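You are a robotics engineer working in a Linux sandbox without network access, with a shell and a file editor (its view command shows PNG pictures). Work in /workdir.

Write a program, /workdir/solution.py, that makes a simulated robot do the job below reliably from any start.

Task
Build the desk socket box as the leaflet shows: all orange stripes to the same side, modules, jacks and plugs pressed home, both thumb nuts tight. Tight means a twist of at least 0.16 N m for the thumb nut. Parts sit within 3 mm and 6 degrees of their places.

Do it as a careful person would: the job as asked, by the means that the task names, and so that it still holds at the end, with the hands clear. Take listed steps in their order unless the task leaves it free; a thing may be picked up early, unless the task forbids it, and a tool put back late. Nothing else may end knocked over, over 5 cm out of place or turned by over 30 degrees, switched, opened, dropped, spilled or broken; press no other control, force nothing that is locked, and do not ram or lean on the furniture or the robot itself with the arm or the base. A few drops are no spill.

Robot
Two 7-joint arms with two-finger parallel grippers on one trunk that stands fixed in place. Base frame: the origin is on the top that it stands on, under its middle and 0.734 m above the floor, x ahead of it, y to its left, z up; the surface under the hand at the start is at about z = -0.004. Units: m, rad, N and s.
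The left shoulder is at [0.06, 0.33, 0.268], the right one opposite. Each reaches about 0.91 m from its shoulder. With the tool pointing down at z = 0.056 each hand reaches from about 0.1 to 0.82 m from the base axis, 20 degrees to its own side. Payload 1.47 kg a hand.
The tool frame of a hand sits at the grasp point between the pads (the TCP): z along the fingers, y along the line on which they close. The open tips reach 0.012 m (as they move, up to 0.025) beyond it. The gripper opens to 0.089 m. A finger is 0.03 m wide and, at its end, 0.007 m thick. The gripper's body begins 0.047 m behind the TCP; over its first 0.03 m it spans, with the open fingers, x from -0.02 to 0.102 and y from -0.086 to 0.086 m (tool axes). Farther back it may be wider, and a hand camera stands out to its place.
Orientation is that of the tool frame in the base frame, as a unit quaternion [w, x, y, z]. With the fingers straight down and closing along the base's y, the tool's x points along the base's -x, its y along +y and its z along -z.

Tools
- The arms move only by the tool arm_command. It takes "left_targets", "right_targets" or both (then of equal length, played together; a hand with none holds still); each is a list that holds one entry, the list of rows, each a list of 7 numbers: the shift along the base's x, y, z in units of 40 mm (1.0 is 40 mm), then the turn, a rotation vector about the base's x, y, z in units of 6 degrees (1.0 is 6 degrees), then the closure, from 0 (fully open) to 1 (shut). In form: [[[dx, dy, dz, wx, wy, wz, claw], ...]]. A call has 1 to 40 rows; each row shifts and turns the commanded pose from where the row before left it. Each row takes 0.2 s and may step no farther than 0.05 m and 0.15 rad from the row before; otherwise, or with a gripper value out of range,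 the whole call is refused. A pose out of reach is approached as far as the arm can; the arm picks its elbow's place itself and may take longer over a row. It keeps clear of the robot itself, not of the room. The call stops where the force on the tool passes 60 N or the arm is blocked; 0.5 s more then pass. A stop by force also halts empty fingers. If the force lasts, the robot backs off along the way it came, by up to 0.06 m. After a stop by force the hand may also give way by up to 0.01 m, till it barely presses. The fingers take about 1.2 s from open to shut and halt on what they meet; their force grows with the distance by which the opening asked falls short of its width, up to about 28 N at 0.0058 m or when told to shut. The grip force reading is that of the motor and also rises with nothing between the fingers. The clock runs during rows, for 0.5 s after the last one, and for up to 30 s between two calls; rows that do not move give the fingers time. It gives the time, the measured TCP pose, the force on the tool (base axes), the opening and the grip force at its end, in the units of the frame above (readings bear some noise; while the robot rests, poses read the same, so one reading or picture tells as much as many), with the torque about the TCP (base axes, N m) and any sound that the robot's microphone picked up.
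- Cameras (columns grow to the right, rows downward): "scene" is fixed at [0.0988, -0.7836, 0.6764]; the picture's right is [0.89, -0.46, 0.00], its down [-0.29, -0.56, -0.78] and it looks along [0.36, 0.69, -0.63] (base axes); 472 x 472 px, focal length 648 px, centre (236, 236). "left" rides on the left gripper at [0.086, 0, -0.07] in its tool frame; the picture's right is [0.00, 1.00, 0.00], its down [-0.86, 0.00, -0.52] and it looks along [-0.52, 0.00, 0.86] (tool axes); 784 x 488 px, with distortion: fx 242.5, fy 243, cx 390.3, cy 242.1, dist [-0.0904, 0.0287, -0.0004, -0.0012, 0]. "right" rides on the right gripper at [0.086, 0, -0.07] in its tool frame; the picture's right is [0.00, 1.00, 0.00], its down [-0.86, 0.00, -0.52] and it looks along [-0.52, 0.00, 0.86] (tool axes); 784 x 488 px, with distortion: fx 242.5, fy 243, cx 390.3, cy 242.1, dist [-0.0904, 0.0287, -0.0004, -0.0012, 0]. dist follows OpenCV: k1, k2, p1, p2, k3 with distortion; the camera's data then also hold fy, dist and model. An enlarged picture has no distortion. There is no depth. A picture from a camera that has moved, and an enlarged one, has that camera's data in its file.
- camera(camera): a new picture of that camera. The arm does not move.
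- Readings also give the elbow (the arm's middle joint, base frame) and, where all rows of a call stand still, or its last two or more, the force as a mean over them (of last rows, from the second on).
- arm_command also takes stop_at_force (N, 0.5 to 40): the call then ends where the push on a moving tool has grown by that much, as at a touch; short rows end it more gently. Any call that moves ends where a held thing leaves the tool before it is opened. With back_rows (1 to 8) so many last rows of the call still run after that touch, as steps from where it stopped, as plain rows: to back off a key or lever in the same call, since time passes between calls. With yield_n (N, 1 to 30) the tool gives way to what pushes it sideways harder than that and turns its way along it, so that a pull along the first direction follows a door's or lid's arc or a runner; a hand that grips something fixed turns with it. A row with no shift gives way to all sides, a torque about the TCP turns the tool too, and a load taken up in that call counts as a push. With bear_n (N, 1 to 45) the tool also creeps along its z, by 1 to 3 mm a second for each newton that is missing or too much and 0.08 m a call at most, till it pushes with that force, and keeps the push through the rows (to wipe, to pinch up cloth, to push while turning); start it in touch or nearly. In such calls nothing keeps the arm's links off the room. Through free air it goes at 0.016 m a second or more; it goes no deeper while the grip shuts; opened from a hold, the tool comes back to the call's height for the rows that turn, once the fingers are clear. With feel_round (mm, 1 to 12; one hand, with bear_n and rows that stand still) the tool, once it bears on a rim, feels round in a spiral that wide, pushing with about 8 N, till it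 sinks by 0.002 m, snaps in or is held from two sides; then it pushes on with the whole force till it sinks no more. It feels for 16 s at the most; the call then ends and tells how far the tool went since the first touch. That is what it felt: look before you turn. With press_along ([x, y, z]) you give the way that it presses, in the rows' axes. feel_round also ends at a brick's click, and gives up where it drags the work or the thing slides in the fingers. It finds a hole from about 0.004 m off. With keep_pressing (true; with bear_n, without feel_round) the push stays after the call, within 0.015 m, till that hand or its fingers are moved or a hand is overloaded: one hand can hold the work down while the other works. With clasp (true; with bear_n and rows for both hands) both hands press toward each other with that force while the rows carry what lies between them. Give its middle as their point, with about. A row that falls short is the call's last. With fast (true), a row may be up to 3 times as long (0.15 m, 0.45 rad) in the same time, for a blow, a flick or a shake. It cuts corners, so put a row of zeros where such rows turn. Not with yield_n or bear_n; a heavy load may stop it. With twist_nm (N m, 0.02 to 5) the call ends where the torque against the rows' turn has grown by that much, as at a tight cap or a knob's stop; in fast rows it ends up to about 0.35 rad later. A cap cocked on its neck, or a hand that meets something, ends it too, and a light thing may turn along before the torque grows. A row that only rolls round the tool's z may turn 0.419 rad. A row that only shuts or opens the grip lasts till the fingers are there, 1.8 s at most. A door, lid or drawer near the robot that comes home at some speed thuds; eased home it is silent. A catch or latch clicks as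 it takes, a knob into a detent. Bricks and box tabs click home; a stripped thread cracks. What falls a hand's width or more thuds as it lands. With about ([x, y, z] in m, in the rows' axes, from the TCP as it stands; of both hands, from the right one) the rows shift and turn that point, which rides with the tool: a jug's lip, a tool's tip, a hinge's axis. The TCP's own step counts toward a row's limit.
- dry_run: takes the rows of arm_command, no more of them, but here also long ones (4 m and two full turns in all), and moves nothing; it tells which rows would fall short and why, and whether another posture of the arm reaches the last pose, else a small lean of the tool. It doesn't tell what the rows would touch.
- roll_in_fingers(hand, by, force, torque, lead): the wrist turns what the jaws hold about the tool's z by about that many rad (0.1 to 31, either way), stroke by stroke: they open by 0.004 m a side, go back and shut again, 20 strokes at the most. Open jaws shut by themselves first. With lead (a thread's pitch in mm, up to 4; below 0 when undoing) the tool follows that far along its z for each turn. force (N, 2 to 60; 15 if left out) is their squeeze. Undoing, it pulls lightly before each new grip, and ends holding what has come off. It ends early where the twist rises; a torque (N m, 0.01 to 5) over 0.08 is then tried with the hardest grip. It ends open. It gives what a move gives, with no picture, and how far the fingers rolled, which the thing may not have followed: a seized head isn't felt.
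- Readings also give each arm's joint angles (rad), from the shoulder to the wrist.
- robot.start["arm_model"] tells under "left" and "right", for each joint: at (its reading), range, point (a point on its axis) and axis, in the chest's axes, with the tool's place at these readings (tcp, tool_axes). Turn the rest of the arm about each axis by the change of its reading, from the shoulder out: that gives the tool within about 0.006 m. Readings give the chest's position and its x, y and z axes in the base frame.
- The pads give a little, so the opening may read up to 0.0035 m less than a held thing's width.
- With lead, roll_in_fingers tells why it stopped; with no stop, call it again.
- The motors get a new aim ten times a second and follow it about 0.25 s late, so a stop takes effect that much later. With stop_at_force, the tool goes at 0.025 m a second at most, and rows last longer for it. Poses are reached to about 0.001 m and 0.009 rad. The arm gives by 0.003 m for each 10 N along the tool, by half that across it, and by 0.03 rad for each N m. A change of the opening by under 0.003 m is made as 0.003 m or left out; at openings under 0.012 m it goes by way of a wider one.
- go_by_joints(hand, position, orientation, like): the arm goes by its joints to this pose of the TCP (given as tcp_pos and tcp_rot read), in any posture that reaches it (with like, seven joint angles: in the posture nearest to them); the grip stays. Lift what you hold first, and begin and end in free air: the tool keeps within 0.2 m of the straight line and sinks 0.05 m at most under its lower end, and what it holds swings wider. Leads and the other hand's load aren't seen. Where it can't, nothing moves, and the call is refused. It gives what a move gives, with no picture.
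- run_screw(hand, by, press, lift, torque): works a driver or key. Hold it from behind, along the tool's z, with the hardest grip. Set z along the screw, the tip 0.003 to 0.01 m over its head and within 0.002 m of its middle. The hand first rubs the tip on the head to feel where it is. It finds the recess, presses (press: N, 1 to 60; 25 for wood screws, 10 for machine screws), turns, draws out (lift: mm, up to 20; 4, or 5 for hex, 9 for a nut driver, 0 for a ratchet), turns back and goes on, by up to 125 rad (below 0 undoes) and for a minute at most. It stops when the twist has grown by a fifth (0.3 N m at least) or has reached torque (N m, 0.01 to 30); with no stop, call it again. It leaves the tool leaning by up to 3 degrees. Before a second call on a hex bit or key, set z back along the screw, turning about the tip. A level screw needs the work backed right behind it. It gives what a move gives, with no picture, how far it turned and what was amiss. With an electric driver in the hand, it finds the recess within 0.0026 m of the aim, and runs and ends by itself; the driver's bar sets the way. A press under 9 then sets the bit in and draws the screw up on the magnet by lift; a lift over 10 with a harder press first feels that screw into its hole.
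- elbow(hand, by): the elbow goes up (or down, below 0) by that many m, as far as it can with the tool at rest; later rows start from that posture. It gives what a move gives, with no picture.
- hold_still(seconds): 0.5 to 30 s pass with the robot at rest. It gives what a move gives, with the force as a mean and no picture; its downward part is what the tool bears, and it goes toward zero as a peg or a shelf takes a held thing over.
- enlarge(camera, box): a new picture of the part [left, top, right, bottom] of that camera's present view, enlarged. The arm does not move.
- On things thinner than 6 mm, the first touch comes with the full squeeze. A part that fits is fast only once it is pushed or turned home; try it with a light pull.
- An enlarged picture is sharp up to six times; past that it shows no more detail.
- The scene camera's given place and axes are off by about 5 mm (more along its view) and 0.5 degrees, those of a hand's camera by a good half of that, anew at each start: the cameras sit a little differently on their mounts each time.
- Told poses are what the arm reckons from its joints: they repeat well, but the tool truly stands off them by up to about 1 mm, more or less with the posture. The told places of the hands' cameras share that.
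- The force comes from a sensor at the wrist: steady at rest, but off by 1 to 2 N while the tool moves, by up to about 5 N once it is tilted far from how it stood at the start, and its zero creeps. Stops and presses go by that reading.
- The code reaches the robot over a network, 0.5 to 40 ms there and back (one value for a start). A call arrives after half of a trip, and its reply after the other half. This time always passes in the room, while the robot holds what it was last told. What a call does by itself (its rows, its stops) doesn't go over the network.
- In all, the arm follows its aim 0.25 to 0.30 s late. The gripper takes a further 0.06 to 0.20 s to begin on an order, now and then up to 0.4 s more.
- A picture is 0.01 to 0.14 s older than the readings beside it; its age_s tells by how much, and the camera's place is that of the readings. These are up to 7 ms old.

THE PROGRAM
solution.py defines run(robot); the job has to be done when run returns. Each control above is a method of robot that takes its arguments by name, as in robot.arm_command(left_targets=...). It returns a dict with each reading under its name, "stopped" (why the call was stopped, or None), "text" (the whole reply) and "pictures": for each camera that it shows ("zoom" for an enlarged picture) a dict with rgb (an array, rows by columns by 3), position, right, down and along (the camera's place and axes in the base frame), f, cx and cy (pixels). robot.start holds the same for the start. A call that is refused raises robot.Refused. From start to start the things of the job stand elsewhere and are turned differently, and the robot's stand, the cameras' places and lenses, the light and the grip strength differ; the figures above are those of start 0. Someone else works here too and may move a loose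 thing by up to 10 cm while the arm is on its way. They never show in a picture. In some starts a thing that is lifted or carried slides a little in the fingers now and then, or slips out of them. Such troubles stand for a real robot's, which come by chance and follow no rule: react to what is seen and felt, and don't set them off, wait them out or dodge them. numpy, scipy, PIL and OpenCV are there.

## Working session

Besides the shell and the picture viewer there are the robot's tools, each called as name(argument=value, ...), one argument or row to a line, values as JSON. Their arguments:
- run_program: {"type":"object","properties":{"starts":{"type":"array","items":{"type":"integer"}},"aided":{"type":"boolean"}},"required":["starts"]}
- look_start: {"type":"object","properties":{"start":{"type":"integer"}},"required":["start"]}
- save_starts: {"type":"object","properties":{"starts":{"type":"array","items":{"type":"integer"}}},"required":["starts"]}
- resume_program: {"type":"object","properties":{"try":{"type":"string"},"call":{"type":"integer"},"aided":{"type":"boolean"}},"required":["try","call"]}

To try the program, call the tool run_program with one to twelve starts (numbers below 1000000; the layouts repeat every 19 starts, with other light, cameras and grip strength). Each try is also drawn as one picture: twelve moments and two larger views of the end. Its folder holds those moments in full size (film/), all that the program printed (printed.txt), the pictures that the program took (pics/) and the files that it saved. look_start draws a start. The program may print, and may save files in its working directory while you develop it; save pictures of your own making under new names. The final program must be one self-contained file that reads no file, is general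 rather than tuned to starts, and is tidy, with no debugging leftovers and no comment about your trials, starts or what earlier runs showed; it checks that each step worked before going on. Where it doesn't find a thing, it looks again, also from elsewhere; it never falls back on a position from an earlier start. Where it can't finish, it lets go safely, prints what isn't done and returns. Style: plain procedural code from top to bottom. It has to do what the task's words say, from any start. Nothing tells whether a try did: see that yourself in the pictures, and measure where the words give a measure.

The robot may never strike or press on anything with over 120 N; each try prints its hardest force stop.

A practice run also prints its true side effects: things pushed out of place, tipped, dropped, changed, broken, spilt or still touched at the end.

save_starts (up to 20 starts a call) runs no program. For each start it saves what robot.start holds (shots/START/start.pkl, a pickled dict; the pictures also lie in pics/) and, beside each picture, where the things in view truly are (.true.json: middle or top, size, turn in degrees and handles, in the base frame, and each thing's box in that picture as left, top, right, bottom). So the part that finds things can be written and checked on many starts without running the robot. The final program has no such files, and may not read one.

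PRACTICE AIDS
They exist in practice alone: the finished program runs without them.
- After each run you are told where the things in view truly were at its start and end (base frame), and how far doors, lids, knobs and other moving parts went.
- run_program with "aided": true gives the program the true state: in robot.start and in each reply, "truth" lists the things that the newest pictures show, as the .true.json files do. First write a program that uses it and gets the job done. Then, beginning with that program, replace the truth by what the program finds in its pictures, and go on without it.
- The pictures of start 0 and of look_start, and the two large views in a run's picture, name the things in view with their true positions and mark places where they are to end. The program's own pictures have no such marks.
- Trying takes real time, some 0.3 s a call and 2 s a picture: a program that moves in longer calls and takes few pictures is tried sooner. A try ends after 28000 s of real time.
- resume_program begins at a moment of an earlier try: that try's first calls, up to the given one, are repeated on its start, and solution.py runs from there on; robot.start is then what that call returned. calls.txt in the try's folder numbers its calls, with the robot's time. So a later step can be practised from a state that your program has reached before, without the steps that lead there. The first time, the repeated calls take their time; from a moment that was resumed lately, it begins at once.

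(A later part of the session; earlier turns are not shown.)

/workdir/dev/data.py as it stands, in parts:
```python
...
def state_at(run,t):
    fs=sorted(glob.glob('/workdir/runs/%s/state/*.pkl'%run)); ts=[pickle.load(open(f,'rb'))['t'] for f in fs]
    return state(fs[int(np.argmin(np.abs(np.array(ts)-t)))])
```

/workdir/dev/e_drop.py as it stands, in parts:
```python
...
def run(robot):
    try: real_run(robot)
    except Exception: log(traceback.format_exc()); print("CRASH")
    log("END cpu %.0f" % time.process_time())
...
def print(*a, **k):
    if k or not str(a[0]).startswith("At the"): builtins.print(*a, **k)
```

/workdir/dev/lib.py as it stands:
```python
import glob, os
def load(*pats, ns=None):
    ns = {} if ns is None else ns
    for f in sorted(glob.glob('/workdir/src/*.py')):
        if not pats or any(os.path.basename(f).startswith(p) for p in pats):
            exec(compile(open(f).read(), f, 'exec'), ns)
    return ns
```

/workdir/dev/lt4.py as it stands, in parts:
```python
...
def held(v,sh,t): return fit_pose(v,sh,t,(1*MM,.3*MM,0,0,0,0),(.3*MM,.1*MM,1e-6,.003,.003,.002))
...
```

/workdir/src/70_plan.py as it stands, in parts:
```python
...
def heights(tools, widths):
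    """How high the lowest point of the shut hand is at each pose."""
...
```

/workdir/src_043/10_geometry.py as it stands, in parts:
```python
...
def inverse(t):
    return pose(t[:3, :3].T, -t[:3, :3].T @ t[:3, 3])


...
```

run_program(
  starts=[95,96,97,98,99,100,101,102],
  aided=true,
)

```text
start 95: the program ran to its end; ended at 989 s after 538 calls; force stops 1, the hardest at 60 N; side effects: none; picture: runs/044_start95/film.png
truly, at the start (base frame, m): socket housing middle [0.222, -0.149, 0.023], turned -180.0 degrees; end cap middle [0.263, -0.271, 0.016], turned -37.0 degrees; end cap middle [0.339, -0.355, 0.016], turned -75.0 degrees; switch module middle [0.415, 0.382, 0.014], turned -27.0 degrees; socket module middle [0.306, -0.054, 0.012], turned 153.0 degrees; socket module middle [0.376, 0.233, 0.012], turned -103.0 degrees; charging module middle [0.319, 0.301, 0.012], turned 0.0 degrees; data module middle [0.181, 0.298, 0.012], turned 69.0 degrees; phone module middle [0.376, 0.042, 0.012], turned 166.0 degrees; network jack middle [0.275, 0.09, 0.004], turned 135.0 degrees; network jack middle [0.401, 0.297, 0.004], turned -26.0 degrees; network jack middle [0.586, -0.327, 0.004], turned -118.0 degrees; network jack middle [0.439, -0.149, 0.004], turned 30.0 degrees; tablet charger middle [0.456, -0.203, 0.009], turned 84.0 degrees; power adaptor middle [0.383, -0.042, 0.011], turned 16.0 degrees; stick light middle [0.43, -0.43, 0.035], turned -98.0 degrees
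truly, at the end (base frame, m): socket housing middle [0.299, -0.153, 0.023], turned 154.0 degrees; end cap middle [0.263, -0.271, 0.016], turned -37.0 degrees; end cap middle [0.339, -0.355, 0.016], turned -75.0 degrees; switch module middle [0.407, -0.205, 0.036], turned 154.0 degrees; socket module middle [0.364, -0.184, 0.034], turned 154.0 degrees; socket module middle [0.32, -0.163, 0.047], turned 154.0 degrees; charging module middle [0.319, 0.301, 0.012], turned 0.0 degrees; data module middle [0.181, 0.298, 0.012], turned 69.0 degrees; phone module middle [0.376, 0.042, 0.012], turned 166.0 degrees; network jack middle [0.275, 0.09, 0.004], turned 135.0 degrees; network jack middle [0.401, 0.297, 0.004], turned -26.0 degrees; network jack middle [0.586, -0.327, 0.004], turned -118.0 degrees; network jack middle [0.466, -0.028, 0.004], turned -177.0 degrees; tablet charger middle [0.449, 0.083, 0.009], turned 163.0 degrees; power adaptor middle [0.383, -0.042, 0.011], turned 16.0 degrees; stick light middle [0.43, -0.432, 0.035], turned -97.0 degrees
Not done: red socket module, charging module, data module, phone module, yellow jack, green jack, purple jack, red jack, end cap, end cap, thumb nut, thumb nut, charger, adaptor, stick light

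start 96: the program ran to its end; ended at 2101 s after 1142 calls; force stops 0; side effects: none; picture: runs/044_start96/film.png
truly, at the start (base frame, m): socket housing middle [0.335, -0.025, 0.026], turned -101.0 degrees; end cap middle [0.086, -0.188, 0.019], turned -5.0 degrees; end cap middle [0.161, -0.197, 0.019], turned -3.0 degrees; switch module middle [0.293, 0.284, 0.017], turned 110.0 degrees; socket module middle [0.204, 0.065, 0.015], turned -52.0 degrees; socket module middle [0.372, 0.437, 0.015], turned -97.0 degrees; charging module middle [0.556, 0.492, 0.015], turned 1.0 degrees; data module middle [0.368, 0.245, 0.015], turned 2.0 degrees; phone module middle [0.455, 0.218, 0.015], turned -120.0 degrees; network jack middle [0.597, 0.283, 0.007], turned 143.0 degrees; network jack middle [0.503, 0.375, 0.007], turned 51.0 degrees; network jack middle [0.125, 0.004, 0.007], turned -27.0 degrees; network jack middle [0.503, 0.138, 0.007], turned -63.0 degrees; tablet charger middle [0.429, -0.076, 0.012], turned -165.0 degrees; power adaptor middle [0.277, -0.294, 0.014], turned 64.0 degrees; stick light middle [0.384, -0.334, 0.038], turned -92.0 degrees
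truly, at the end (base frame, m): socket housing middle [0.332, -0.025, 0.026], turned -101.0 degrees; end cap middle [0.364, 0.139, 0.025], turned 79.0 degrees; end cap middle [0.3, -0.188, 0.025], turned -101.0 degrees; switch module middle [0.355, 0.093, 0.039], turned -101.0 degrees; socket module middle [0.346, 0.046, 0.037], turned -101.0 degrees; socket module middle [0.336, -0.001, 0.037], turned -101.0 degrees; charging module middle [0.327, -0.048, 0.037], turned -101.0 degrees; data module middle [0.318, -0.095, 0.037], turned -101.0 degrees; phone module middle [0.308, -0.142, 0.037], turned -101.0 degrees; network jack middle [0.322, -0.085, 0.05], turned -101.0 degrees; network jack middle [0.317, -0.106, 0.05], turned -102.0 degrees; network jack middle [0.312, -0.132, 0.05], turned -101.0 degrees; network jack middle [0.308, -0.153, 0.05], turned -101.0 degrees; tablet charger middle [0.348, 0.046, 0.065], turned 79.0 degrees; power adaptor middle [0.338, -0.001, 0.069], turned -101.0 degrees; stick light middle [0.335, -0.05, 0.067], turned 79.0 degrees
The socket box is built.

start 97: the program ran to its end; ended at 1728 s after 863 calls; force stops 0; side effects: box nut is still touched; picture: runs/044_start97/film.png
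truly, at the start (base frame, m): socket housing middle [0.328, -0.137, 0.018], turned -91.0 degrees; end cap middle [0.352, -0.448, 0.011], turned 10.0 degrees; end cap middle [0.238, -0.452, 0.011], turned 74.0 degrees; switch module middle [0.582, 0.188, 0.009], turned 153.0 degrees; socket module middle [0.425, -0.214, 0.007], turned -104.0 degrees; socket module middle [0.38, 0.114, 0.007], turned 114.0 degrees; charging module middle [0.159, 0.193, 0.007], turned -56.0 degrees; data module middle [0.192, 0.06, 0.007], turned -180.0 degrees; phone module middle [0.271, 0.273, 0.007], turned -134.0 degrees; network jack middle [0.38, 0.191, 0.0], turned -111.0 degrees; network jack middle [0.294, 0.183, 0.0], turned -156.0 degrees; network jack middle [0.434, 0.05, 0.0], turned -127.0 degrees; network jack middle [0.399, -0.016, 0.0], turned -90.0 degrees; tablet charger middle [0.448, -0.073, 0.004], turned -80.0 degrees; power adaptor middle [0.187, -0.164, 0.006], turned 113.0 degrees; stick light middle [0.503, -0.487, 0.03], turned -66.0 degrees
truly, at the end (base frame, m): socket housing middle [0.328, -0.137, 0.018], turned -91.0 degrees; end cap middle [0.333, 0.03, 0.017], turned 88.0 degrees; end cap middle [0.365, -0.412, 0.011], turned 94.0 degrees; switch module middle [0.331, -0.017, 0.031], turned -91.0 degrees; socket module middle [0.33, -0.065, 0.029], turned -91.0 degrees; socket module middle [0.328, -0.113, 0.029], turned -91.0 degrees; charging module middle [0.327, -0.161, 0.029], turned -91.0 degrees; data module middle [0.326, -0.209, 0.029], turned -91.0 degrees; phone module middle [0.325, -0.257, 0.029], turned -91.0 degrees; network jack middle [0.328, -0.198, 0.042], turned 89.0 degrees; network jack middle [0.328, -0.219, 0.042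], turned -92.0 degrees; network jack middle [0.327, -0.246, 0.042], turned 89.0 degrees; network jack middle [0.327, -0.267, 0.042], turned -91.0 degrees; tablet charger middle [0.448, -0.073, 0.004], turned -80.0 degrees; power adaptor middle [0.187, -0.164, 0.006], turned 113.0 degrees; stick light middle [0.503, -0.487, 0.03], turned -66.0 degrees
While withdrawing: found no place to put the thumb nut down
While withdrawing: found no place to put the thumb nut down
While withdrawing: found no place to put the thumb nut down
While withdrawing: found no place to put the thumb nut down
While withdrawing: found no place to put the thumb nut down
Not done: thumb nut, thumb nut, charger, adaptor, stick light

start 98: the program ran to its end; ended at 2151 s after 1210 calls; force stops 0; side effects: none; picture: runs/044_start98/film.png
truly, at the start (base frame, m): socket housing middle [0.325, 0.111, 0.021], turned -103.0 degrees; end cap middle [0.288, -0.308, 0.014], turned -79.0 degrees; switch module middle [0.357, 0.688, 0.012], turned 175.0 degrees; socket module middle [0.185, 0.373, 0.01], turned 103.0 degrees; socket module middle [0.453, 0.357, 0.01], turned 134.0 degrees; charging module middle [0.433, 0.138, 0.01], turned 126.0 degrees; data module middle [0.29, 0.613, 0.01], turned -120.0 degrees; phone module middle [0.227, 0.248, 0.01], turned 132.0 degrees; network jack middle [0.401, 0.431, 0.002], turned -14.0 degrees; network jack middle [0.29, 0.465, 0.002], turned -28.0 degrees; network jack middle [0.428, -0.18, 0.002], turned -179.0 degrees; network jack middle [0.483, 0.202, 0.002], turned 155.0 degrees; tablet charger middle [0.214, -0.254, 0.007], turned -3.0 degrees; power adaptor middle [0.133, -0.168, 0.009], turned -155.0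 degrees; stick light middle [0.347, -0.208, 0.033], turned -106.0 degrees; thumb nut middle [0.291, -0.151, 0.001], turned 157.0 degrees
truly, at the end (base frame, m): socket housing middle [0.325, 0.112, 0.021], turned -104.0 degrees; end cap middle [0.286, -0.05, 0.02], turned -103.0 degrees; end cap middle [0.364, 0.274, 0.02], turned 76.0 degrees; switch module middle [0.353, 0.229, 0.034], turned -104.0 degrees; socket module middle [0.342, 0.182, 0.032], turned -104.0 degrees; socket module middle [0.33, 0.136, 0.032], turned -104.0 degrees; charging module middle [0.319, 0.089, 0.032], turned -104.0 degrees; data module middle [0.308, 0.042, 0.032], turned -104.0 degrees; phone module middle [0.296, -0.004, 0.032], turned -104.0 degrees; network jack middle [0.312, 0.052, 0.045], turned -104.0 degrees; network jack middle [0.307, 0.032, 0.045], turned -104.0 degrees; network jack middle [0.301, 0.006, 0.045], turned 76.0 degrees; network jack middle [0.296, -0.015, 0.045], turned 76.0 degrees; tablet charger middle [0.344, 0.182, 0.06], turned -104.0 degrees; power adaptor middle [0.332, 0.135, 0.064], turned -104.0 degrees; stick light middle [0.327, 0.087, 0.062], turned 76.0 degrees
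The socket box is built.

start 99: the program ran to its end; ended at 2433 s after 1339 calls; force stops 0; side effects: none; picture: runs/044_start99/film.png
truly, at the start (base frame, m): socket housing middle [0.362, 0.027, 0.025], turned -100.0 degrees; end cap middle [0.21, -0.07, 0.018], turned 156.0 degrees; end cap middle [0.253, -0.337, 0.018], turned -56.0 degrees; switch module middle [0.437, 0.26, 0.016], turned 150.0 degrees; socket module middle [0.651, 0.37, 0.014], turned 136.0 degrees; socket module middle [0.201, 0.392, 0.014], turned 115.0 degrees; charging module middle [0.249, 0.109, 0.014], turned -88.0 degrees; data module middle [0.576, 0.288, 0.014], turned 23.0 degrees; phone module middle [0.335, 0.447, 0.014], turned 121.0 degrees; network jack middle [0.428, 0.36, 0.007], turned 136.0 degrees; network jack middle [0.357, 0.332, 0.007], turned -5.0 degrees; network jack middle [0.424, -0.08, 0.007], turned 162.0 degrees; network jack middle [0.471, -0.029, 0.007], turned -7.0 degrees; tablet charger middle [0.191, -0.227, 0.011], turned -17.0 degrees; power adaptor middle [0.469, -0.151, 0.013], turned 139.0 degrees; stick light middle [0.405, -0.364, 0.037], turned -102.0 degrees
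truly, at the end (base frame, m): socket housing middle [0.359, 0.029, 0.025], turned -100.0 degrees; end cap middle [0.389, 0.193, 0.024], turned 80.0 degrees; end cap middle [0.33, -0.135, 0.024], turned -100.0 degrees; switch module middle [0.38, 0.147, 0.038], turned -100.0 degrees; socket module middle [0.372, 0.1, 0.036], turned -100.0 degrees; socket module middle [0.363, 0.053, 0.036], turned -100.0 degrees; charging module middle [0.355, 0.005, 0.036], turned -100.0 degrees; data module middle [0.346, -0.042, 0.036], turned -100.0 degrees; phone module middle [0.338, -0.089, 0.036], turned -100.0 degrees; network jack middle [0.35, -0.032, 0.049], turned -100.0 degrees; network jack middle [0.347, -0.053, 0.049], turned 80.0 degrees; network jack middle [0.342, -0.079, 0.049], turned -101.0 degrees; network jack middle [0.338, -0.1, 0.049], turned 80.0 degrees; tablet charger middle [0.374, 0.1, 0.064], turned -100.0 degrees; power adaptor middle [0.365, 0.053, 0.068], turned 80.0 degrees; stick light middle [0.363, 0.004, 0.066], turned -100.0 degrees
The socket box is built.

start 100: the program ran to its end; ended at 2855 s after 1460 calls; force stops 0; side effects: none; picture: runs/044_start100/film.png
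truly, at the start (base frame, m): socket housing middle [0.283, -0.27, 0.023], turned -104.0 degrees; end cap middle [0.435, -0.677, 0.016], turned 21.0 degrees; end cap middle [0.21, -0.699, 0.016], turned -84.0 degrees; switch module middle [0.34, -0.024, 0.014], turned 1.0 degrees; socket module middle [0.43, -0.04, 0.012], turned -151.0 degrees; socket module middle [0.54, 0.054, 0.012], turned 75.0 degrees; charging module middle [0.175, -0.096, 0.012], turned 152.0 degrees; data module middle [0.199, 0.176, 0.012], turned 157.0 degrees; phone module middle [0.328, 0.13, 0.012], turned -153.0 degrees; network jack middle [0.207, -0.257, 0.004], turned 53.0 degrees; network jack middle [0.455, 0.048, 0.004], turned 170.0 degrees; network jack middle [0.25, -0.036, 0.004], turned -74.0 degrees; network jack middle [0.387, -0.277, 0.004], turned 53.0 degrees; tablet charger middle [0.197, -0.528, 0.009], turned -149.0 degrees; power adaptor middle [0.064, -0.544, 0.011], turned -61.0 degrees; stick light middle [0.317, -0.57, 0.035], turned -114.0 degrees
truly, at the end (base frame, m): socket housing middle [0.322, -0.211, 0.023], turned -86.0 degrees; end cap middle [0.311, -0.044, 0.022], turned 94.0 degrees; end cap middle [0.332, -0.377, 0.022], turned -86.0 degrees; switch module middle [0.314, -0.091, 0.036], turned -86.0 degrees; socket module middle [0.317, -0.139, 0.034], turned -86.0 degrees; socket module middle [0.32, -0.187, 0.034], turned -86.0 degrees; charging module middle [0.323, -0.235, 0.034], turned -86.0 degrees; data module middle [0.326, -0.283, 0.034], turned -86.0 degrees; phone module middle [0.329, -0.331, 0.034], turned -86.0 degrees; network jack middle [0.328, -0.272, 0.047], turned -87.0 degrees; network jack middle [0.329, -0.293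, 0.047], turned 94.0 degrees; network jack middle [0.331, -0.32, 0.047], turned -86.0 degrees; network jack middle [0.332, -0.341, 0.047], turned -87.0 degrees; tablet charger middle [0.319, -0.139, 0.062], turned -86.0 degrees; power adaptor middle [0.322, -0.187, 0.066], turned -86.0 degrees; stick light middle [0.331, -0.234, 0.064], turned 94.0 degrees
The socket box is built.

start 101: the program ran to its end; ended at 1797 s after 1050 calls; force stops 0; side effects: none; picture: runs/044_start101/film.png
truly, at the start (base frame, m): socket housing middle [0.296, -0.101, 0.02], turned 83.0 degrees; end cap middle [0.534, -0.407, 0.013], turned 4.0 degrees; end cap middle [0.303, -0.362, 0.013], turned 33.0 degrees; switch module middle [0.32, 0.28, 0.011], turned -5.0 degrees; socket module middle [0.3, 0.348, 0.009], turned 83.0 degrees; socket module middle [0.395, 0.18, 0.009], turned 141.0 degrees; charging module middle [0.404, 0.004, 0.009], turned 60.0 degrees; data module middle [0.629, 0.207, 0.009], turned -121.0 degrees; phone module middle [0.472, 0.097, 0.009], turned -80.0 degrees; network jack middle [0.195, 0.185, 0.002], turned -91.0 degrees; network jack middle [0.482, 0.229, 0.002], turned 98.0 degrees; network jack middle [0.168, -0.018, 0.002], turned 79.0 degrees; network jack middle [0.161, 0.078, 0.002], turned 57.0 degrees; tablet charger middle [0.208, -0.403, 0.006], turned 94.0 degrees; power adaptor middle [0.432, -0.096, 0.008], turned -58.0 degrees; stick light middle [0.394, -0.423, 0.032], turned -100.0 degrees
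truly, at the end (base frame, m): socket housing middle [0.309, -0.086, 0.02], turned 89.0 degrees; end cap middle [0.313, 0.081, 0.019], turned 88.0 degrees; end cap middle [0.305, -0.252, 0.019], turned -91.0 degrees; switch module middle [0.306, -0.206, 0.033], turned 89.0 degrees; socket module middle [0.307, -0.158, 0.032], turned 89.0 degrees; socket module middle [0.308, -0.11, 0.032], turned 89.0 degrees; charging module middle [0.309, -0.062, 0.032], turned 89.0 degrees; data module middle [0.311, -0.014, 0.032], turned 89.0 degrees; phone module middle [0.312, 0.034, 0.032], turned 89.0 degrees; network jack middle [0.308, -0.024, 0.045], turned -91.0 degrees; network jack middle [0.309, -0.003, 0.045], turned 88.0 degrees; network jack middle [0.31, 0.024, 0.045], turned 89.0 degrees; network jack middle [0.31, 0.045, 0.045], turned -91.0 degrees; tablet charger middle [0.305, -0.158, 0.059], turned -91.0 degrees; power adaptor middle [0.306, -0.109, 0.063], turned -91.0 degrees; stick light middle [0.301, -0.061, 0.061], turned -91.0 degrees
The socket box is built.

start 102: the program ran to its end; ended at 2644 s after 1404 calls; force stops 0; side effects: none; picture: runs/044_start102/film.png
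truly, at the start (base frame, m): socket housing middle [0.265, -0.114, 0.019], turned -96.0 degrees; end cap middle [0.227, -0.369, 0.012], turned -34.0 degrees; switch module middle [0.499, 0.305, 0.01], turned -25.0 degrees; socket module middle [0.405, 0.024, 0.008], turned -52.0 degrees; charging module middle [0.37, 0.219, 0.008], turned 110.0 degrees; data module middle [0.513, 0.154, 0.008], turned 6.0 degrees; phone module middle [0.237, 0.254, 0.008], turned 115.0 degrees; network jack middle [0.452, 0.126, 0.001], turned 7.0 degrees; network jack middle [0.155, -0.167, 0.001], turned -46.0 degrees; network jack middle [0.399, -0.102, 0.001], turned -130.0 degrees; network jack middle [0.397, -0.159, 0.001], turned 154.0 degrees; tablet charger middle [0.342, -0.275, 0.005], turned -80.0 degrees; power adaptor middle [0.237, -0.585, 0.007], turned -115.0 degrees; stick light middle [0.322, -0.494, 0.031], turned -105.0 degrees; thumb nut middle [0.365, -0.203, -0.001], turned -81.0 degrees; thumb nut middle [0.423, -0.426, -0.001], turned 86.0 degrees
truly, at the end (base frame, m): socket housing middle [0.286, -0.116, 0.019], turned -76.0 degrees; end cap middle [0.245, 0.046, 0.018], turned 105.0 degrees; end cap middle [0.326, -0.277, 0.018], turned -76.0 degrees; switch module middle [0.257, 0.001, 0.032], turned -76.0 degrees; socket module middle [0.268, -0.046, 0.031], turned -76.0 degrees; socket module middle [0.28, -0.092, 0.031], turned -76.0 degrees; charging module middle [0.291, -0.139, 0.031], turned -76.0 degrees; data module middle [0.303, -0.185, 0.031], turned -76.0 degrees; phone module middle [0.314, -0.232, 0.031], turned -76.0 degrees; network jack middle [0.302, -0.175, 0.044], turned 104.0 degrees; network jack middle [0.307, -0.195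, 0.044], turned -76.0 degrees; network jack middle [0.314, -0.221, 0.044], turned 104.0 degrees; network jack middle [0.319, -0.242, 0.044], turned 104.0 degrees; tablet charger middle [0.27, -0.045, 0.058], turned -76.0 degrees; power adaptor middle [0.282, -0.091, 0.062], turned -76.0 degrees; stick light middle [0.299, -0.136, 0.061], turned 104.0 degrees
The socket box is built.
```

```bash
cd /workdir
for r in runs/044_start*; do echo "$r: $(grep -c DROPPED $r/log.txt) drops"; grep SETBACK $r/log.txt | sed -e 's/SETBACK //; s/ the / /g; s/ module//; s/\.[0-9] / /' | tr -s ' ' | tr '\n' ';' | cut -c1-900; echo; done
```

```text
runs/044_start100: 6 drops
 270 DROPPED switch ; 386 DROPPED white socket ; 526 red socket slipped out of fingers ; 636 red socket slipped out of fingers ; 724 red socket needs another grasp ; 908 red socket slipped out of fingers ;1114 DROPPED yellow jack ;1506 DROPPED end cap ;1563 end cap slipped out of fingers ;1597 end cap isn't where it was ;1638 end cap isn't where it was ;1943 DROPPED thumb nut ;1989 thumb nut isn't what it seemed ;2029 thumb nut needs another grasp ;2492 DROPPED stick light ;2524 stick light needs another grasp ;2555 stick light isn't what it seemed ;2594 stick light isn't what it seemed ;2627 stick light isn't what it seemed ;2662 stick light isn't what it seemed ;2693 stick light isn't what it seemed ;2725 stick light isn't what it seemed ;2772 stick light sits badly in fingers ;

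runs/044_start101: 1 drops
 275 DROPPED charging ; 311 adaptor isn't where it was ; 360 charging isn't where it was ; 416 data slipped out of fingers ; 498 data slipped out of fingers ; 611 phone slipped out of fingers ;

runs/044_start102: 7 drops
 155 DROPPED switch ; 298 DROPPED red socket ; 401 DROPPED charging ; 705 DROPPED yellow jack ; 969 purple jack needs another grasp ;1200 DROPPED end cap ;1238 end cap needs another grasp ;1249 end cap isn't where it was ;1370 end cap isn't where it was ;1433 found no way to carry end cap ;1459 end cap isn't where it was ;1512 end cap isn't where it was ;1561 end cap isn't where it was ;1624 end cap isn't where it was ;1679 end cap isn't where it was ;2010 DROPPED thumb nut ;2051 thumb nut needs another grasp ;2574 DROPPED stick light ;

runs/044_start95: 3 drops
 263 DROPPED switch ; 355 DROPPED white socket ; 407 fingers missed white socket ; 508 DROPPED red socket ; 561 red socket isn't home ; 616 red socket isn't home ; 670 red socket isn't home ; 727 red socket isn't home ; 784 red socket isn't home ; 837 red socket isn't home ; 885 red socket isn't home ; 933 red socket isn't home ; 981 red socket isn't home ;

runs/044_start96: 7 drops
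 142 DROPPED white socket ; 315 DROPPED data ; 431 yellow jack needs another grasp ; 573 DROPPED green jack ; 614 green jack needs another grasp ; 728 purple jack needs another grasp ; 976 DROPPED end cap ;1099 end cap needs another grasp ;1411 DROPPED thumb nut ;1747 DROPPED charger ;1783 charger isn't where it was ;1926 DROPPED adaptor ;

runs/044_start97: 7 drops
 162 DROPPED white socket ; 320 DROPPED red socket ; 409 charging slipped out of fingers ; 632 DROPPED yellow jack ; 758 DROPPED green jack ; 796 green jack isn't where it was ; 883 green jack slipped out of fingers ; 934 purple jack needs another grasp ;1066 DROPPED red jack ;1102 red jack isn't where it was ;1148 red jack needs another grasp ;1316 found no way to carry red jack ;1340 red jack isn't where it was ;1380 red jack isn't where it was ;1610 DROPPED end cap ;1672 DROPPED thumb nut ;1715 found no place to put thumb nut down ;1718 found no place to put thumb nut down ;1719 found no place to put thumb nut down ;1720 found no place to put thumb nut down ;1721 found no place to put thumb nut down ;1722 found no place to put thumb nut down ;1723 found no place to put thumb nut down ;1724 found no place to put thumb nut down ;1725 found no place to put thumb nut down ;1726 found no p

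runs/044_start98: 5 drops
 155 switch slipped out of fingers ; 302 DROPPED white socket ; 446 DROPPED charging ; 472 charging isn't where it was ; 744 DROPPED green jack ; 958 red jack needs another grasp ;1090 found no clear way for left arm ;1180 end cap isn't what it seemed ;1216 end cap needs another grasp ;1234 end cap needs another grasp ;1337 DROPPED thumb nut ;1907 DROPPED charger ;

runs/044_start99: 5 drops
 278 DROPPED charging ; 308 charging needs another grasp ; 360 charging needs another grasp ; 386 charging needs another grasp ; 412 charging isn't where it was ; 445 DROPPED data ; 615 data needs another grasp ; 758 charging slipped out of fingers ; 809 charging needs another grasp ;1392 DROPPED end cap ;1426 end cap needs another grasp ;1551 DROPPED thumb nut ;1642 DROPPED thumb nut ;
```

```bash
cd /workdir; dev/T 044_start95 508 562 150 | grep -v "FOUND\|housing" | head -40; echo; dev/T 044_start97 1600 1720 150 | grep -v "FOUND\|housing" | head -30
```

```text
508.2 SETBACK DROPPED red socket module
517.6 in seat red socket module 0.71
526.8 ===== red socket module
529.5 >> stopped in row 3 TOUCH
529.5 press touch [-0.47 0.26 24.81] [0.1 0.3 -0.1]
530.9 pressed [-0.2 0.4 -2.1] [-0.6 2.2 3.5] 0.0 [0. 0. 0.] 0.0
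532.3 pressed [-0.2 0.5 -2.4] [-1.2 1.3 8.5] 0.0 [-0.39 0.93 -4.5] 1.00
533.7 pressed [0. 0. -2.5] [-2.3 3. 14.6] 0.0 [-0.93 2.41 -9.] 2.56
536.1 >> stopped in row 4 TOUCH
536.1 press touch [0.12 0.36 22.81] [-0.1 0.4 0.4]
537.5 pressed [0.3 -0.4 -0.4] [-1. 2.1 7.] 0.0 [0. 0. 0.] 0.0
538.9 pressed [0.2 -0.4 -0.9] [0.3 0.7 11.2] 0.0 [-0.49 0.98 -4.5] 1.09
540.3 pressed [0.1 -0.3 -1.1] [-1.3 1.6 17.3] 0.0 [-1.74 3.21 -9.] 3.65
541.7 pressed [0. -0.1 -1.3] [-1.2 1.9 22.3] 0.0 [-2.23 4.74 -13.5] 5.23
543.1 pressed [-0.1 0.1 -1.3] [-1.1 0.5 28.1] 0.0 [-3.43 6.62 -18.] 7.45
546.0 >> stopped in row 4 TOUCH
546.0 press touch [0.92 0.26 22.71] [-0.2 0.6 0.5]
547.3 pressed [0.1 -0.1 -0.4] [0.3 0.5 5.9] 0.0 [0. 0. 0.] 0.0
548.7 pressed [0.2 0. -0.7] [-1.3 1.8 11.6] 0.0 [-0.54 1.08 -4.5] 1.21
550.1 pressed [0.2 0.1 -0.9] [-2.5 4.2 18.2] 0.0 [-0.94 2.21 -9.] 2.38
551.7 pressed [0. 0.4 -1.1] [0.6 0.1 21.] 0.0 [-2.23 3.89 -13.5] 4.49
553.1 pressed [-0.2 0.7 -1.3] [-2.4 6. 30.6] 0.0 [-4.13 6.67 -18.] 7.84
554.7 pressed [-0.3 0.9 -1.4] [-1.8 3.6 35.4] 0.0 [-4.28 7.10 -22.5] 8.29
556.1 pressed [-0.4 1.1 -1.5] [-1.9 4.6 41.9] 0.0 [-5.72 10.18 -27.] 11.68
557.5 pressed [-0.4 1.2 -1.5] [-1.7 5.3 47.] 0.0 [-6.77 11.87 -31.5] 13.66
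560.8 >> stopped in row 4 TOUCH
560.8 press touch [0.72 -0.33 22.71] [-0.1 0.4 0.6]
561.7 SETBACK the red socket module isn't home

1610.8 SETBACK DROPPED end cap
1623.2 in seat end cap 0.02
1623.2 perched end cap 0.58 [22.45 6.48 61.29] [-0.17 -0.97 -0.13]
1623.2 search ['end cap'] [0.321 -0.315 0.007]
1644.0 in seat end cap 0.66 {p187}
1645.8 ===== end cap
1646.9 ===== thumb nut
1646.9 plan thumb nut 3.28 direct 3.28 here 1.43 there 1.69
1657.1 inspect thumb nut -> thumb nut 0.82 0.82 0.82 [-0.15 0.06 -0.15] [0.18 0.08 -0.21] {p188,189}
1662.9 gripped thumb nut 24.8 of 24.2 off [-0.01 0.26 -0.11] [0.12 -0.28 -0.37] [-0.2 0.2 -0.1] 27.6
1664.2 load thumb nut 0.81 [-0.15 -0.05 -0.08] [-0.02 -0.02 -0.00] or 0.82 [-0.76 -0.05 0.54] -1.29 {p190}
1672.8 SETBACK DROPPED thumb nut
1684.1 in seat thumb nut 0.12
1684.1 perched thumb nut 0.67 [-152.49 -12.12 61.15] [0.75 0.40 0.51]
1703.3 ===== thumb nut
1703.3 plan thumb nut 4.12 direct 4.12 here 2.06 there 2.06
1707.2 perched close 0.63 [-156.73 -12.78 59.51] [-0.04 0.76 0.64] {p193,194}
1707.2 inspect thumb nut -> thumb nut 0.76 0.76 0.76 [-0.91 5.06 -2.77] [43.76 -30.42 -35.22]
1713.9 gripped thumb nut 24.8 of 24.2 off [0.23 0.00 -0.37] [-0.03 0.03 -0.03] [-0.5 -0.5 -0.2] 28.4
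1715.3 load thumb nut 0.22 [0.16 -0.03 0.13] [-0.00 -0.04 -0.00] or 0.67 [-2.46 -0.15 4.18] 2.51 {p195}
1715.3 SLID
1715.3 SETBACK found no place to put the thumb nut down
1718.4 SETBACK found no place to put the thumb nut down
1719.5 SETBACK found no place to put the thumb nut down
```

```bash
cd /workdir; grep -n "picture" runs/044_start95/log.txt | awk '$2>510 && $2<530'; cat > dev/W <<'EOF'
#!/usr/bin/env python3
"""W cols scale run:n run:n ...: sheet of pictures of several runs"""
import sys,cv2,numpy as np,glob
ims=[]; run=None
for a in sys.argv[3:]:
    if ':' in a: run,a=a.split(':')
    im=cv2.imread(sorted(glob.glob('/workdir/runs/%s/z/%03d.jpg'%(run,int(a))))[-1]).astype(float); im=np.clip(im*min(2.5,125/np.median(im)),0,255).astype(np.uint8)
    im=cv2.resize(im,None,fx=float(sys.argv[2]),fy=float(sys.argv[2]),interpolation=cv2.INTER_AREA); cv2.putText(im,run[-3:]+':'+a,(2,16),0,0.55,(255,0,255),2); ims.append(im)
n=int(sys.argv[1])
while len(ims)%n: ims.append(ims[0]*0)
cv2.imwrite('/workdir/v/a.png',np.vstack([np.hstack(ims[i:i+n]) for i in range(0,len(ims),n)]))
EOF
chmod +x dev/W; p=$(grep "picture" runs/044_start95/log.txt | awk '$1>510 && $1<530 {print $3}' | head -2); dev/W 3 0.66 044_start95:$p 044_start97:186 187 193 195
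```

```text
597: 511.8   picture 63 left
599: 517.6   picture 64 left
```

View /workdir/v/a.png

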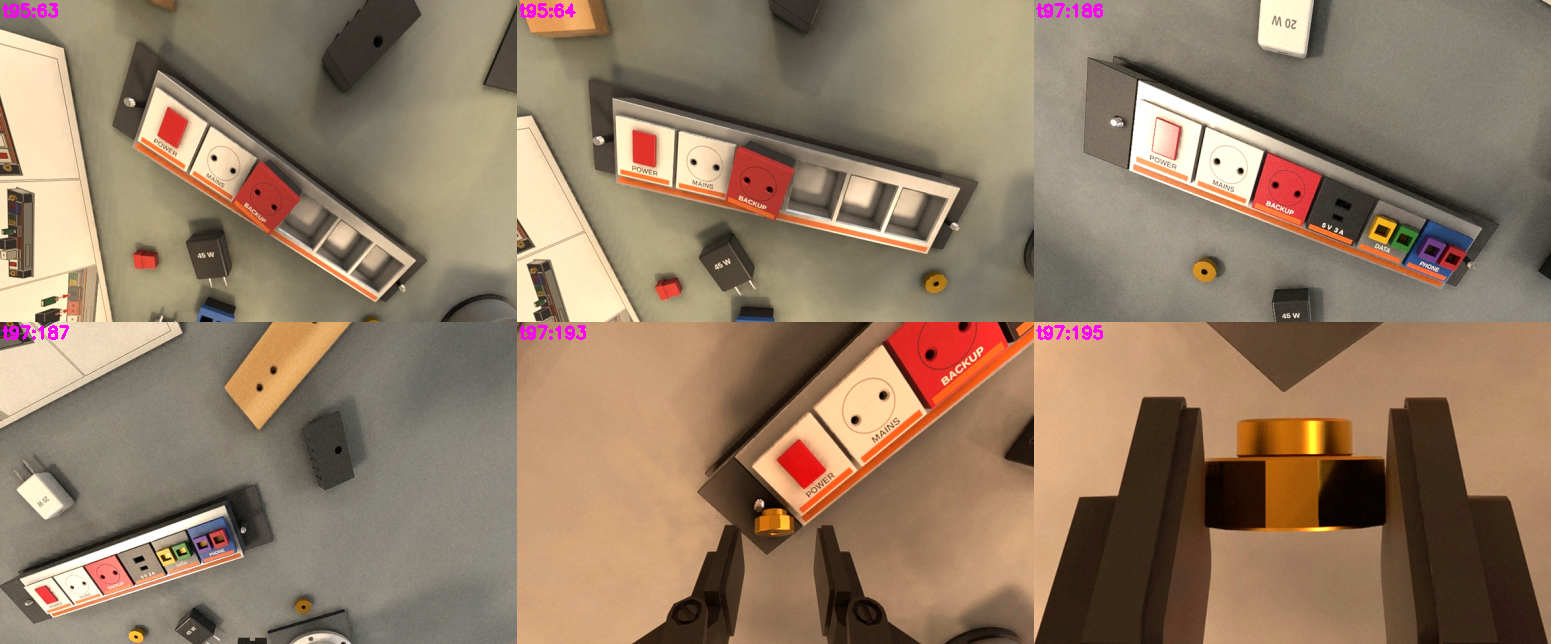

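```bash
cd /workdir; cat > /tmp/t.py <<'EOF'
exec(open('/workdir/dev/data.py').read())
c=state_at('044_start97',1716); a=[a for a in c.arms if a.held][0]; print(a.in_hand, a.width)
g=inverse(a.in_hand)
for r in a.held.shape['rests']: t=r@g; print(t[2,:3], heights(t[None],np.array([a.width])))
EOF
python3 /tmp/t.py; dev/T 044_start102 1200 1520 130 | grep -v "FOUND\|housing\|in seat\|search" | head -40
```

```text
[[ 0.609 -0.007 -0.793  0.005]
 [-0.002 -1.     0.007 -0.   ]
 [-0.793 -0.002 -0.609  0.033]
 [ 0.     0.     0.     1.   ]] 0.0248
[-0.793  0.007 -0.609] [-0.024]
[-0.98   0.006  0.199] [-0.122]
[-0.966 -0.189  0.179] [-0.118]
[-0.609  0.002  0.793] [-0.197]
[-0.59  -0.257  0.766] [-0.191]
[ 0.793 -0.007  0.609] [-0.164]
1200.8 SETBACK DROPPED end cap
1212.3 perched end cap 0.73 [23.48 4.18 59.40] [0.17 -0.96 0.20]
1232.8 ===== end cap
1232.8 plan end cap 3.06 direct 3.59 here 0.57 there 0.11
1238.4 inspect end cap -> end cap 0.79 0.79 0.79 [-11.52 7.86 0.04] [0.04 -0.29 179.98] {p152,153}
1238.4 SETBACK the end cap needs another grasp
1242.4 ===== end cap
1242.4 plan end cap 6.54 direct inf here 2.89 there 0.11
1249.7 SETBACK the end cap isn't where it was {p154}
1261.2 perched end cap 0.59 [17.58 -4.71 57.86] [-0.05 -0.99 -0.03]
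1281.8 perched end cap 0.67 [20.84 -0.02 56.12] [0.09 0.99 0.06]
1293.1 ===== end cap
1293.1 plan end cap 3.08 direct 4.22 here 0.59 there 0.11
1299.7 inspect end cap -> end cap 0.80 0.80 0.80 [0.12 0.03 0.15] [-0.09 -0.01 0.00] {p158,159}
1306.5 gripped end cap 66.0 of 65.8 off [0.63 0.34 1.04] [-0.24 0.03 -0.04] [0.2 -0.2 0.8] 27.6
1307.9 load end cap 0.97 [-0.07 -0.00 -0.36] [0.15 -0.11 -0.02] or 0.97 [0.05 -0.01 -0.56] 0.06 {p160}
1314.8 load end cap 0.97 [0.07 0.00 -0.10] [0.02 0.07 0.01] or 0.97 [0.15 0.00 -0.21] 0.29 {p161}
1320.8 >> stopped in row 15 TOUCH {p162}
1320.8 put down end cap -0.05 [0.2 -0.6 0.3]
1323.9 plan end cap 0.21 direct 0.21 here 0.10 there 0.11
1329.3 inspect end cap -> end cap 0.92 0.92 0.92 [0.00 -0.06 0.27] [-0.23 0.47 0.00] {p163,164}
1336.3 gripped end cap 66.0 of 65.8 off [0.21 0.55 0.55] [-0.12 -0.16 0.35] [0.2 -0.2 0.6] 27.6
1337.7 load end cap 0.87 [-0.02 0.00 0.03] [0.06 0.07 0.03] or 0.93 [-0.15 -0.04 0.13] 0.45 {p165}
1341.5 load end cap 0.94 [-0.00 0.01 -0.00] [-0.01 0.03 0.05] or 0.94 [0.00 -0.01 -0.01] 0.02 {p166}
1341.5 seat seen 0.91 [-0.78 0.16 0.22] 0.00 {p167}
1343.6 lined up [0.50 -0.34 52.93] [-0.00 -0.22 -0.28] lean 0.16
1347.0 >> stopped in row 14 TOUCH
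1347.0 inserted [0.67 0.28 40.19] [0.2 -0.8 0.8]
1348.5 >> stopped in row 5 TOUCH
1348.5 pushed [0.71 0.35 40.28] [0.1 -0.7 1.1]
1354.5 >> the right tool went since the first touch: [0.00, -0.00, -0.03] | stopped in row 3: it sank and bears again, or is held 
1354.5 felt [0.72 -0.34 0.25] [0.2 -0.3 0.7]
1360.3 ===== end cap
1360.3 plan end cap 11.62 direct inf here 3.63 there 1.80
1370.0 SETBACK the end cap isn't where it was {p168}
1383.8 perched end cap 0.75 [26.99 0.44 54.77] [0.13 -0.95 -0.25]
1403.5 ===== end cap
1403.5 plan end cap inf direct inf here 4.51 there 1.77
1403.5 plan thumb nut 2.96 direct 2.96 here 1.48 there 1.48
1414.4 inspect thumb nut -> thumb nut 0.97 0.97 0.97 [-0.20 -0.40 0.84] [-0.07 -0.28 -0.05] {p171,172}
```

```bash
cd /workdir; dev/T 044_start100 2492 2600 130 | grep -v "FOUND\|housing\|in seat\|search" | head -20;  dev/T 044_start99 278 415 130 | grep -v "FOUND\|housing\|in seat\|search\|=====" | head -30
```

```text
2492.3 SETBACK DROPPED stick light
2502.4 perched stick light 0.89 [4.84 3.54 64.67] [-0.26 -0.04 0.96]
2519.0 ===== stick light
2519.0 plan stick light 6.56 direct 7.20 here 3.34 there 0.39
2524.6 perched close 0.98 [-4.14 -2.76 63.38] [-0.53 0.21 0.81] {p270,271}
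2524.6 inspect stick light -> stick light 0.99 0.99 0.99 [0.44 -1.22 2.78] [-22.68 5.56 21.13]
2524.6 SETBACK the stick light needs another grasp
2551.8 ===== stick light
2551.8 plan stick light inf direct inf here inf there 0.39
2555.2 perched close 0.59 [14.08 1.48 72.87] [-0.51 -0.06 0.85] {p274,275}
2555.2 inspect stick light -> stick light 0.25 0.25 0.25 [-5.16 3.58 -0.04] [0.13 -0.20 1.69]
2555.2 SETBACK the stick light isn't what it seemed
2569.9 perched stick light 0.72 [16.63 2.11 71.64] [-0.59 -0.12 0.79]
2588.5 ===== stick light
2588.5 plan stick light 3.75 direct 3.75 here 1.17 there 0.39
2594.2 perched close 0.48 [17.07 4.56 81.35] [-0.65 -0.11 0.74] {p278,279}
2594.2 inspect stick light -> stick light 0.01 0.01 0.01 [-1.23 -0.46 -0.00] [0.00 -0.00 -3.99]
2594.2 SETBACK the stick light isn't what it seemed
278.0 SETBACK DROPPED charging module
284.3 perched charging module 0.86 [19.84 -2.25 61.62] [-0.08 -0.11 -0.98]
299.7 plan charging module 13.10 direct inf here 1.87 there 0.22
308.0 perched close 0.71 [27.76 -0.34 53.58] [-0.25 0.85 -0.44] {p42,43}
308.0 inspect charging module -> charging module 0.74 0.74 0.74 [-2.77 -24.25 -17.22] [65.65 -21.39 14.03]
308.0 SETBACK the charging module needs another grasp
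335.2 perched charging module 0.79 [26.26 2.84 61.39] [-0.08 -0.02 -0.99]
350.1 plan charging module 12.27 direct inf here 1.09 there 0.22
360.0 perched close 0.72 [21.43 -3.23 60.48] [0.26 0.25 0.93] {p47,48}
360.0 inspect charging module -> charging module 0.74 0.74 0.74 [1.29 -1.91 -32.77] [165.47 -28.72 21.58]
360.0 SETBACK the charging module needs another grasp
382.9 plan charging module 2.80 direct 2.80 here 1.40 there 1.40
386.2 perched close 0.90 [25.45 -0.95 56.78] [0.26 -0.23 -0.93] {p51,52}
386.2 inspect charging module -> charging module 0.90 0.90 0.90 [-4.04 6.09 27.33] [-37.25 -168.04 48.18]
386.2 SETBACK the charging module needs another grasp
392.9 plan charging module inf direct inf here inf there inf
394.4 perched close 0.76 [21.31 -4.72 59.27] [0.27 0.24 0.93] {p53,54}
394.4 inspect charging module -> charging module 0.80 0.80 0.80 [3.30 -5.56 -28.49] [37.32 168.53 -48.27]
406.5 >> stopped in row 16 TOUCH
410.6 dragged charging module [-0.03 -0.00 0.] [-34.44 -9.27 -23.29] [0.1 0.1 -0.2]
412.2 SETBACK the charging module isn't where it was {p55}
```

```bash
cd /workdir; dev/W 4 0.5 044_start100:270 271 274 275 278 279 044_start99:42 43 47 48 52 54 044_start102:151 152 154 168
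```

```text
(no output)
```

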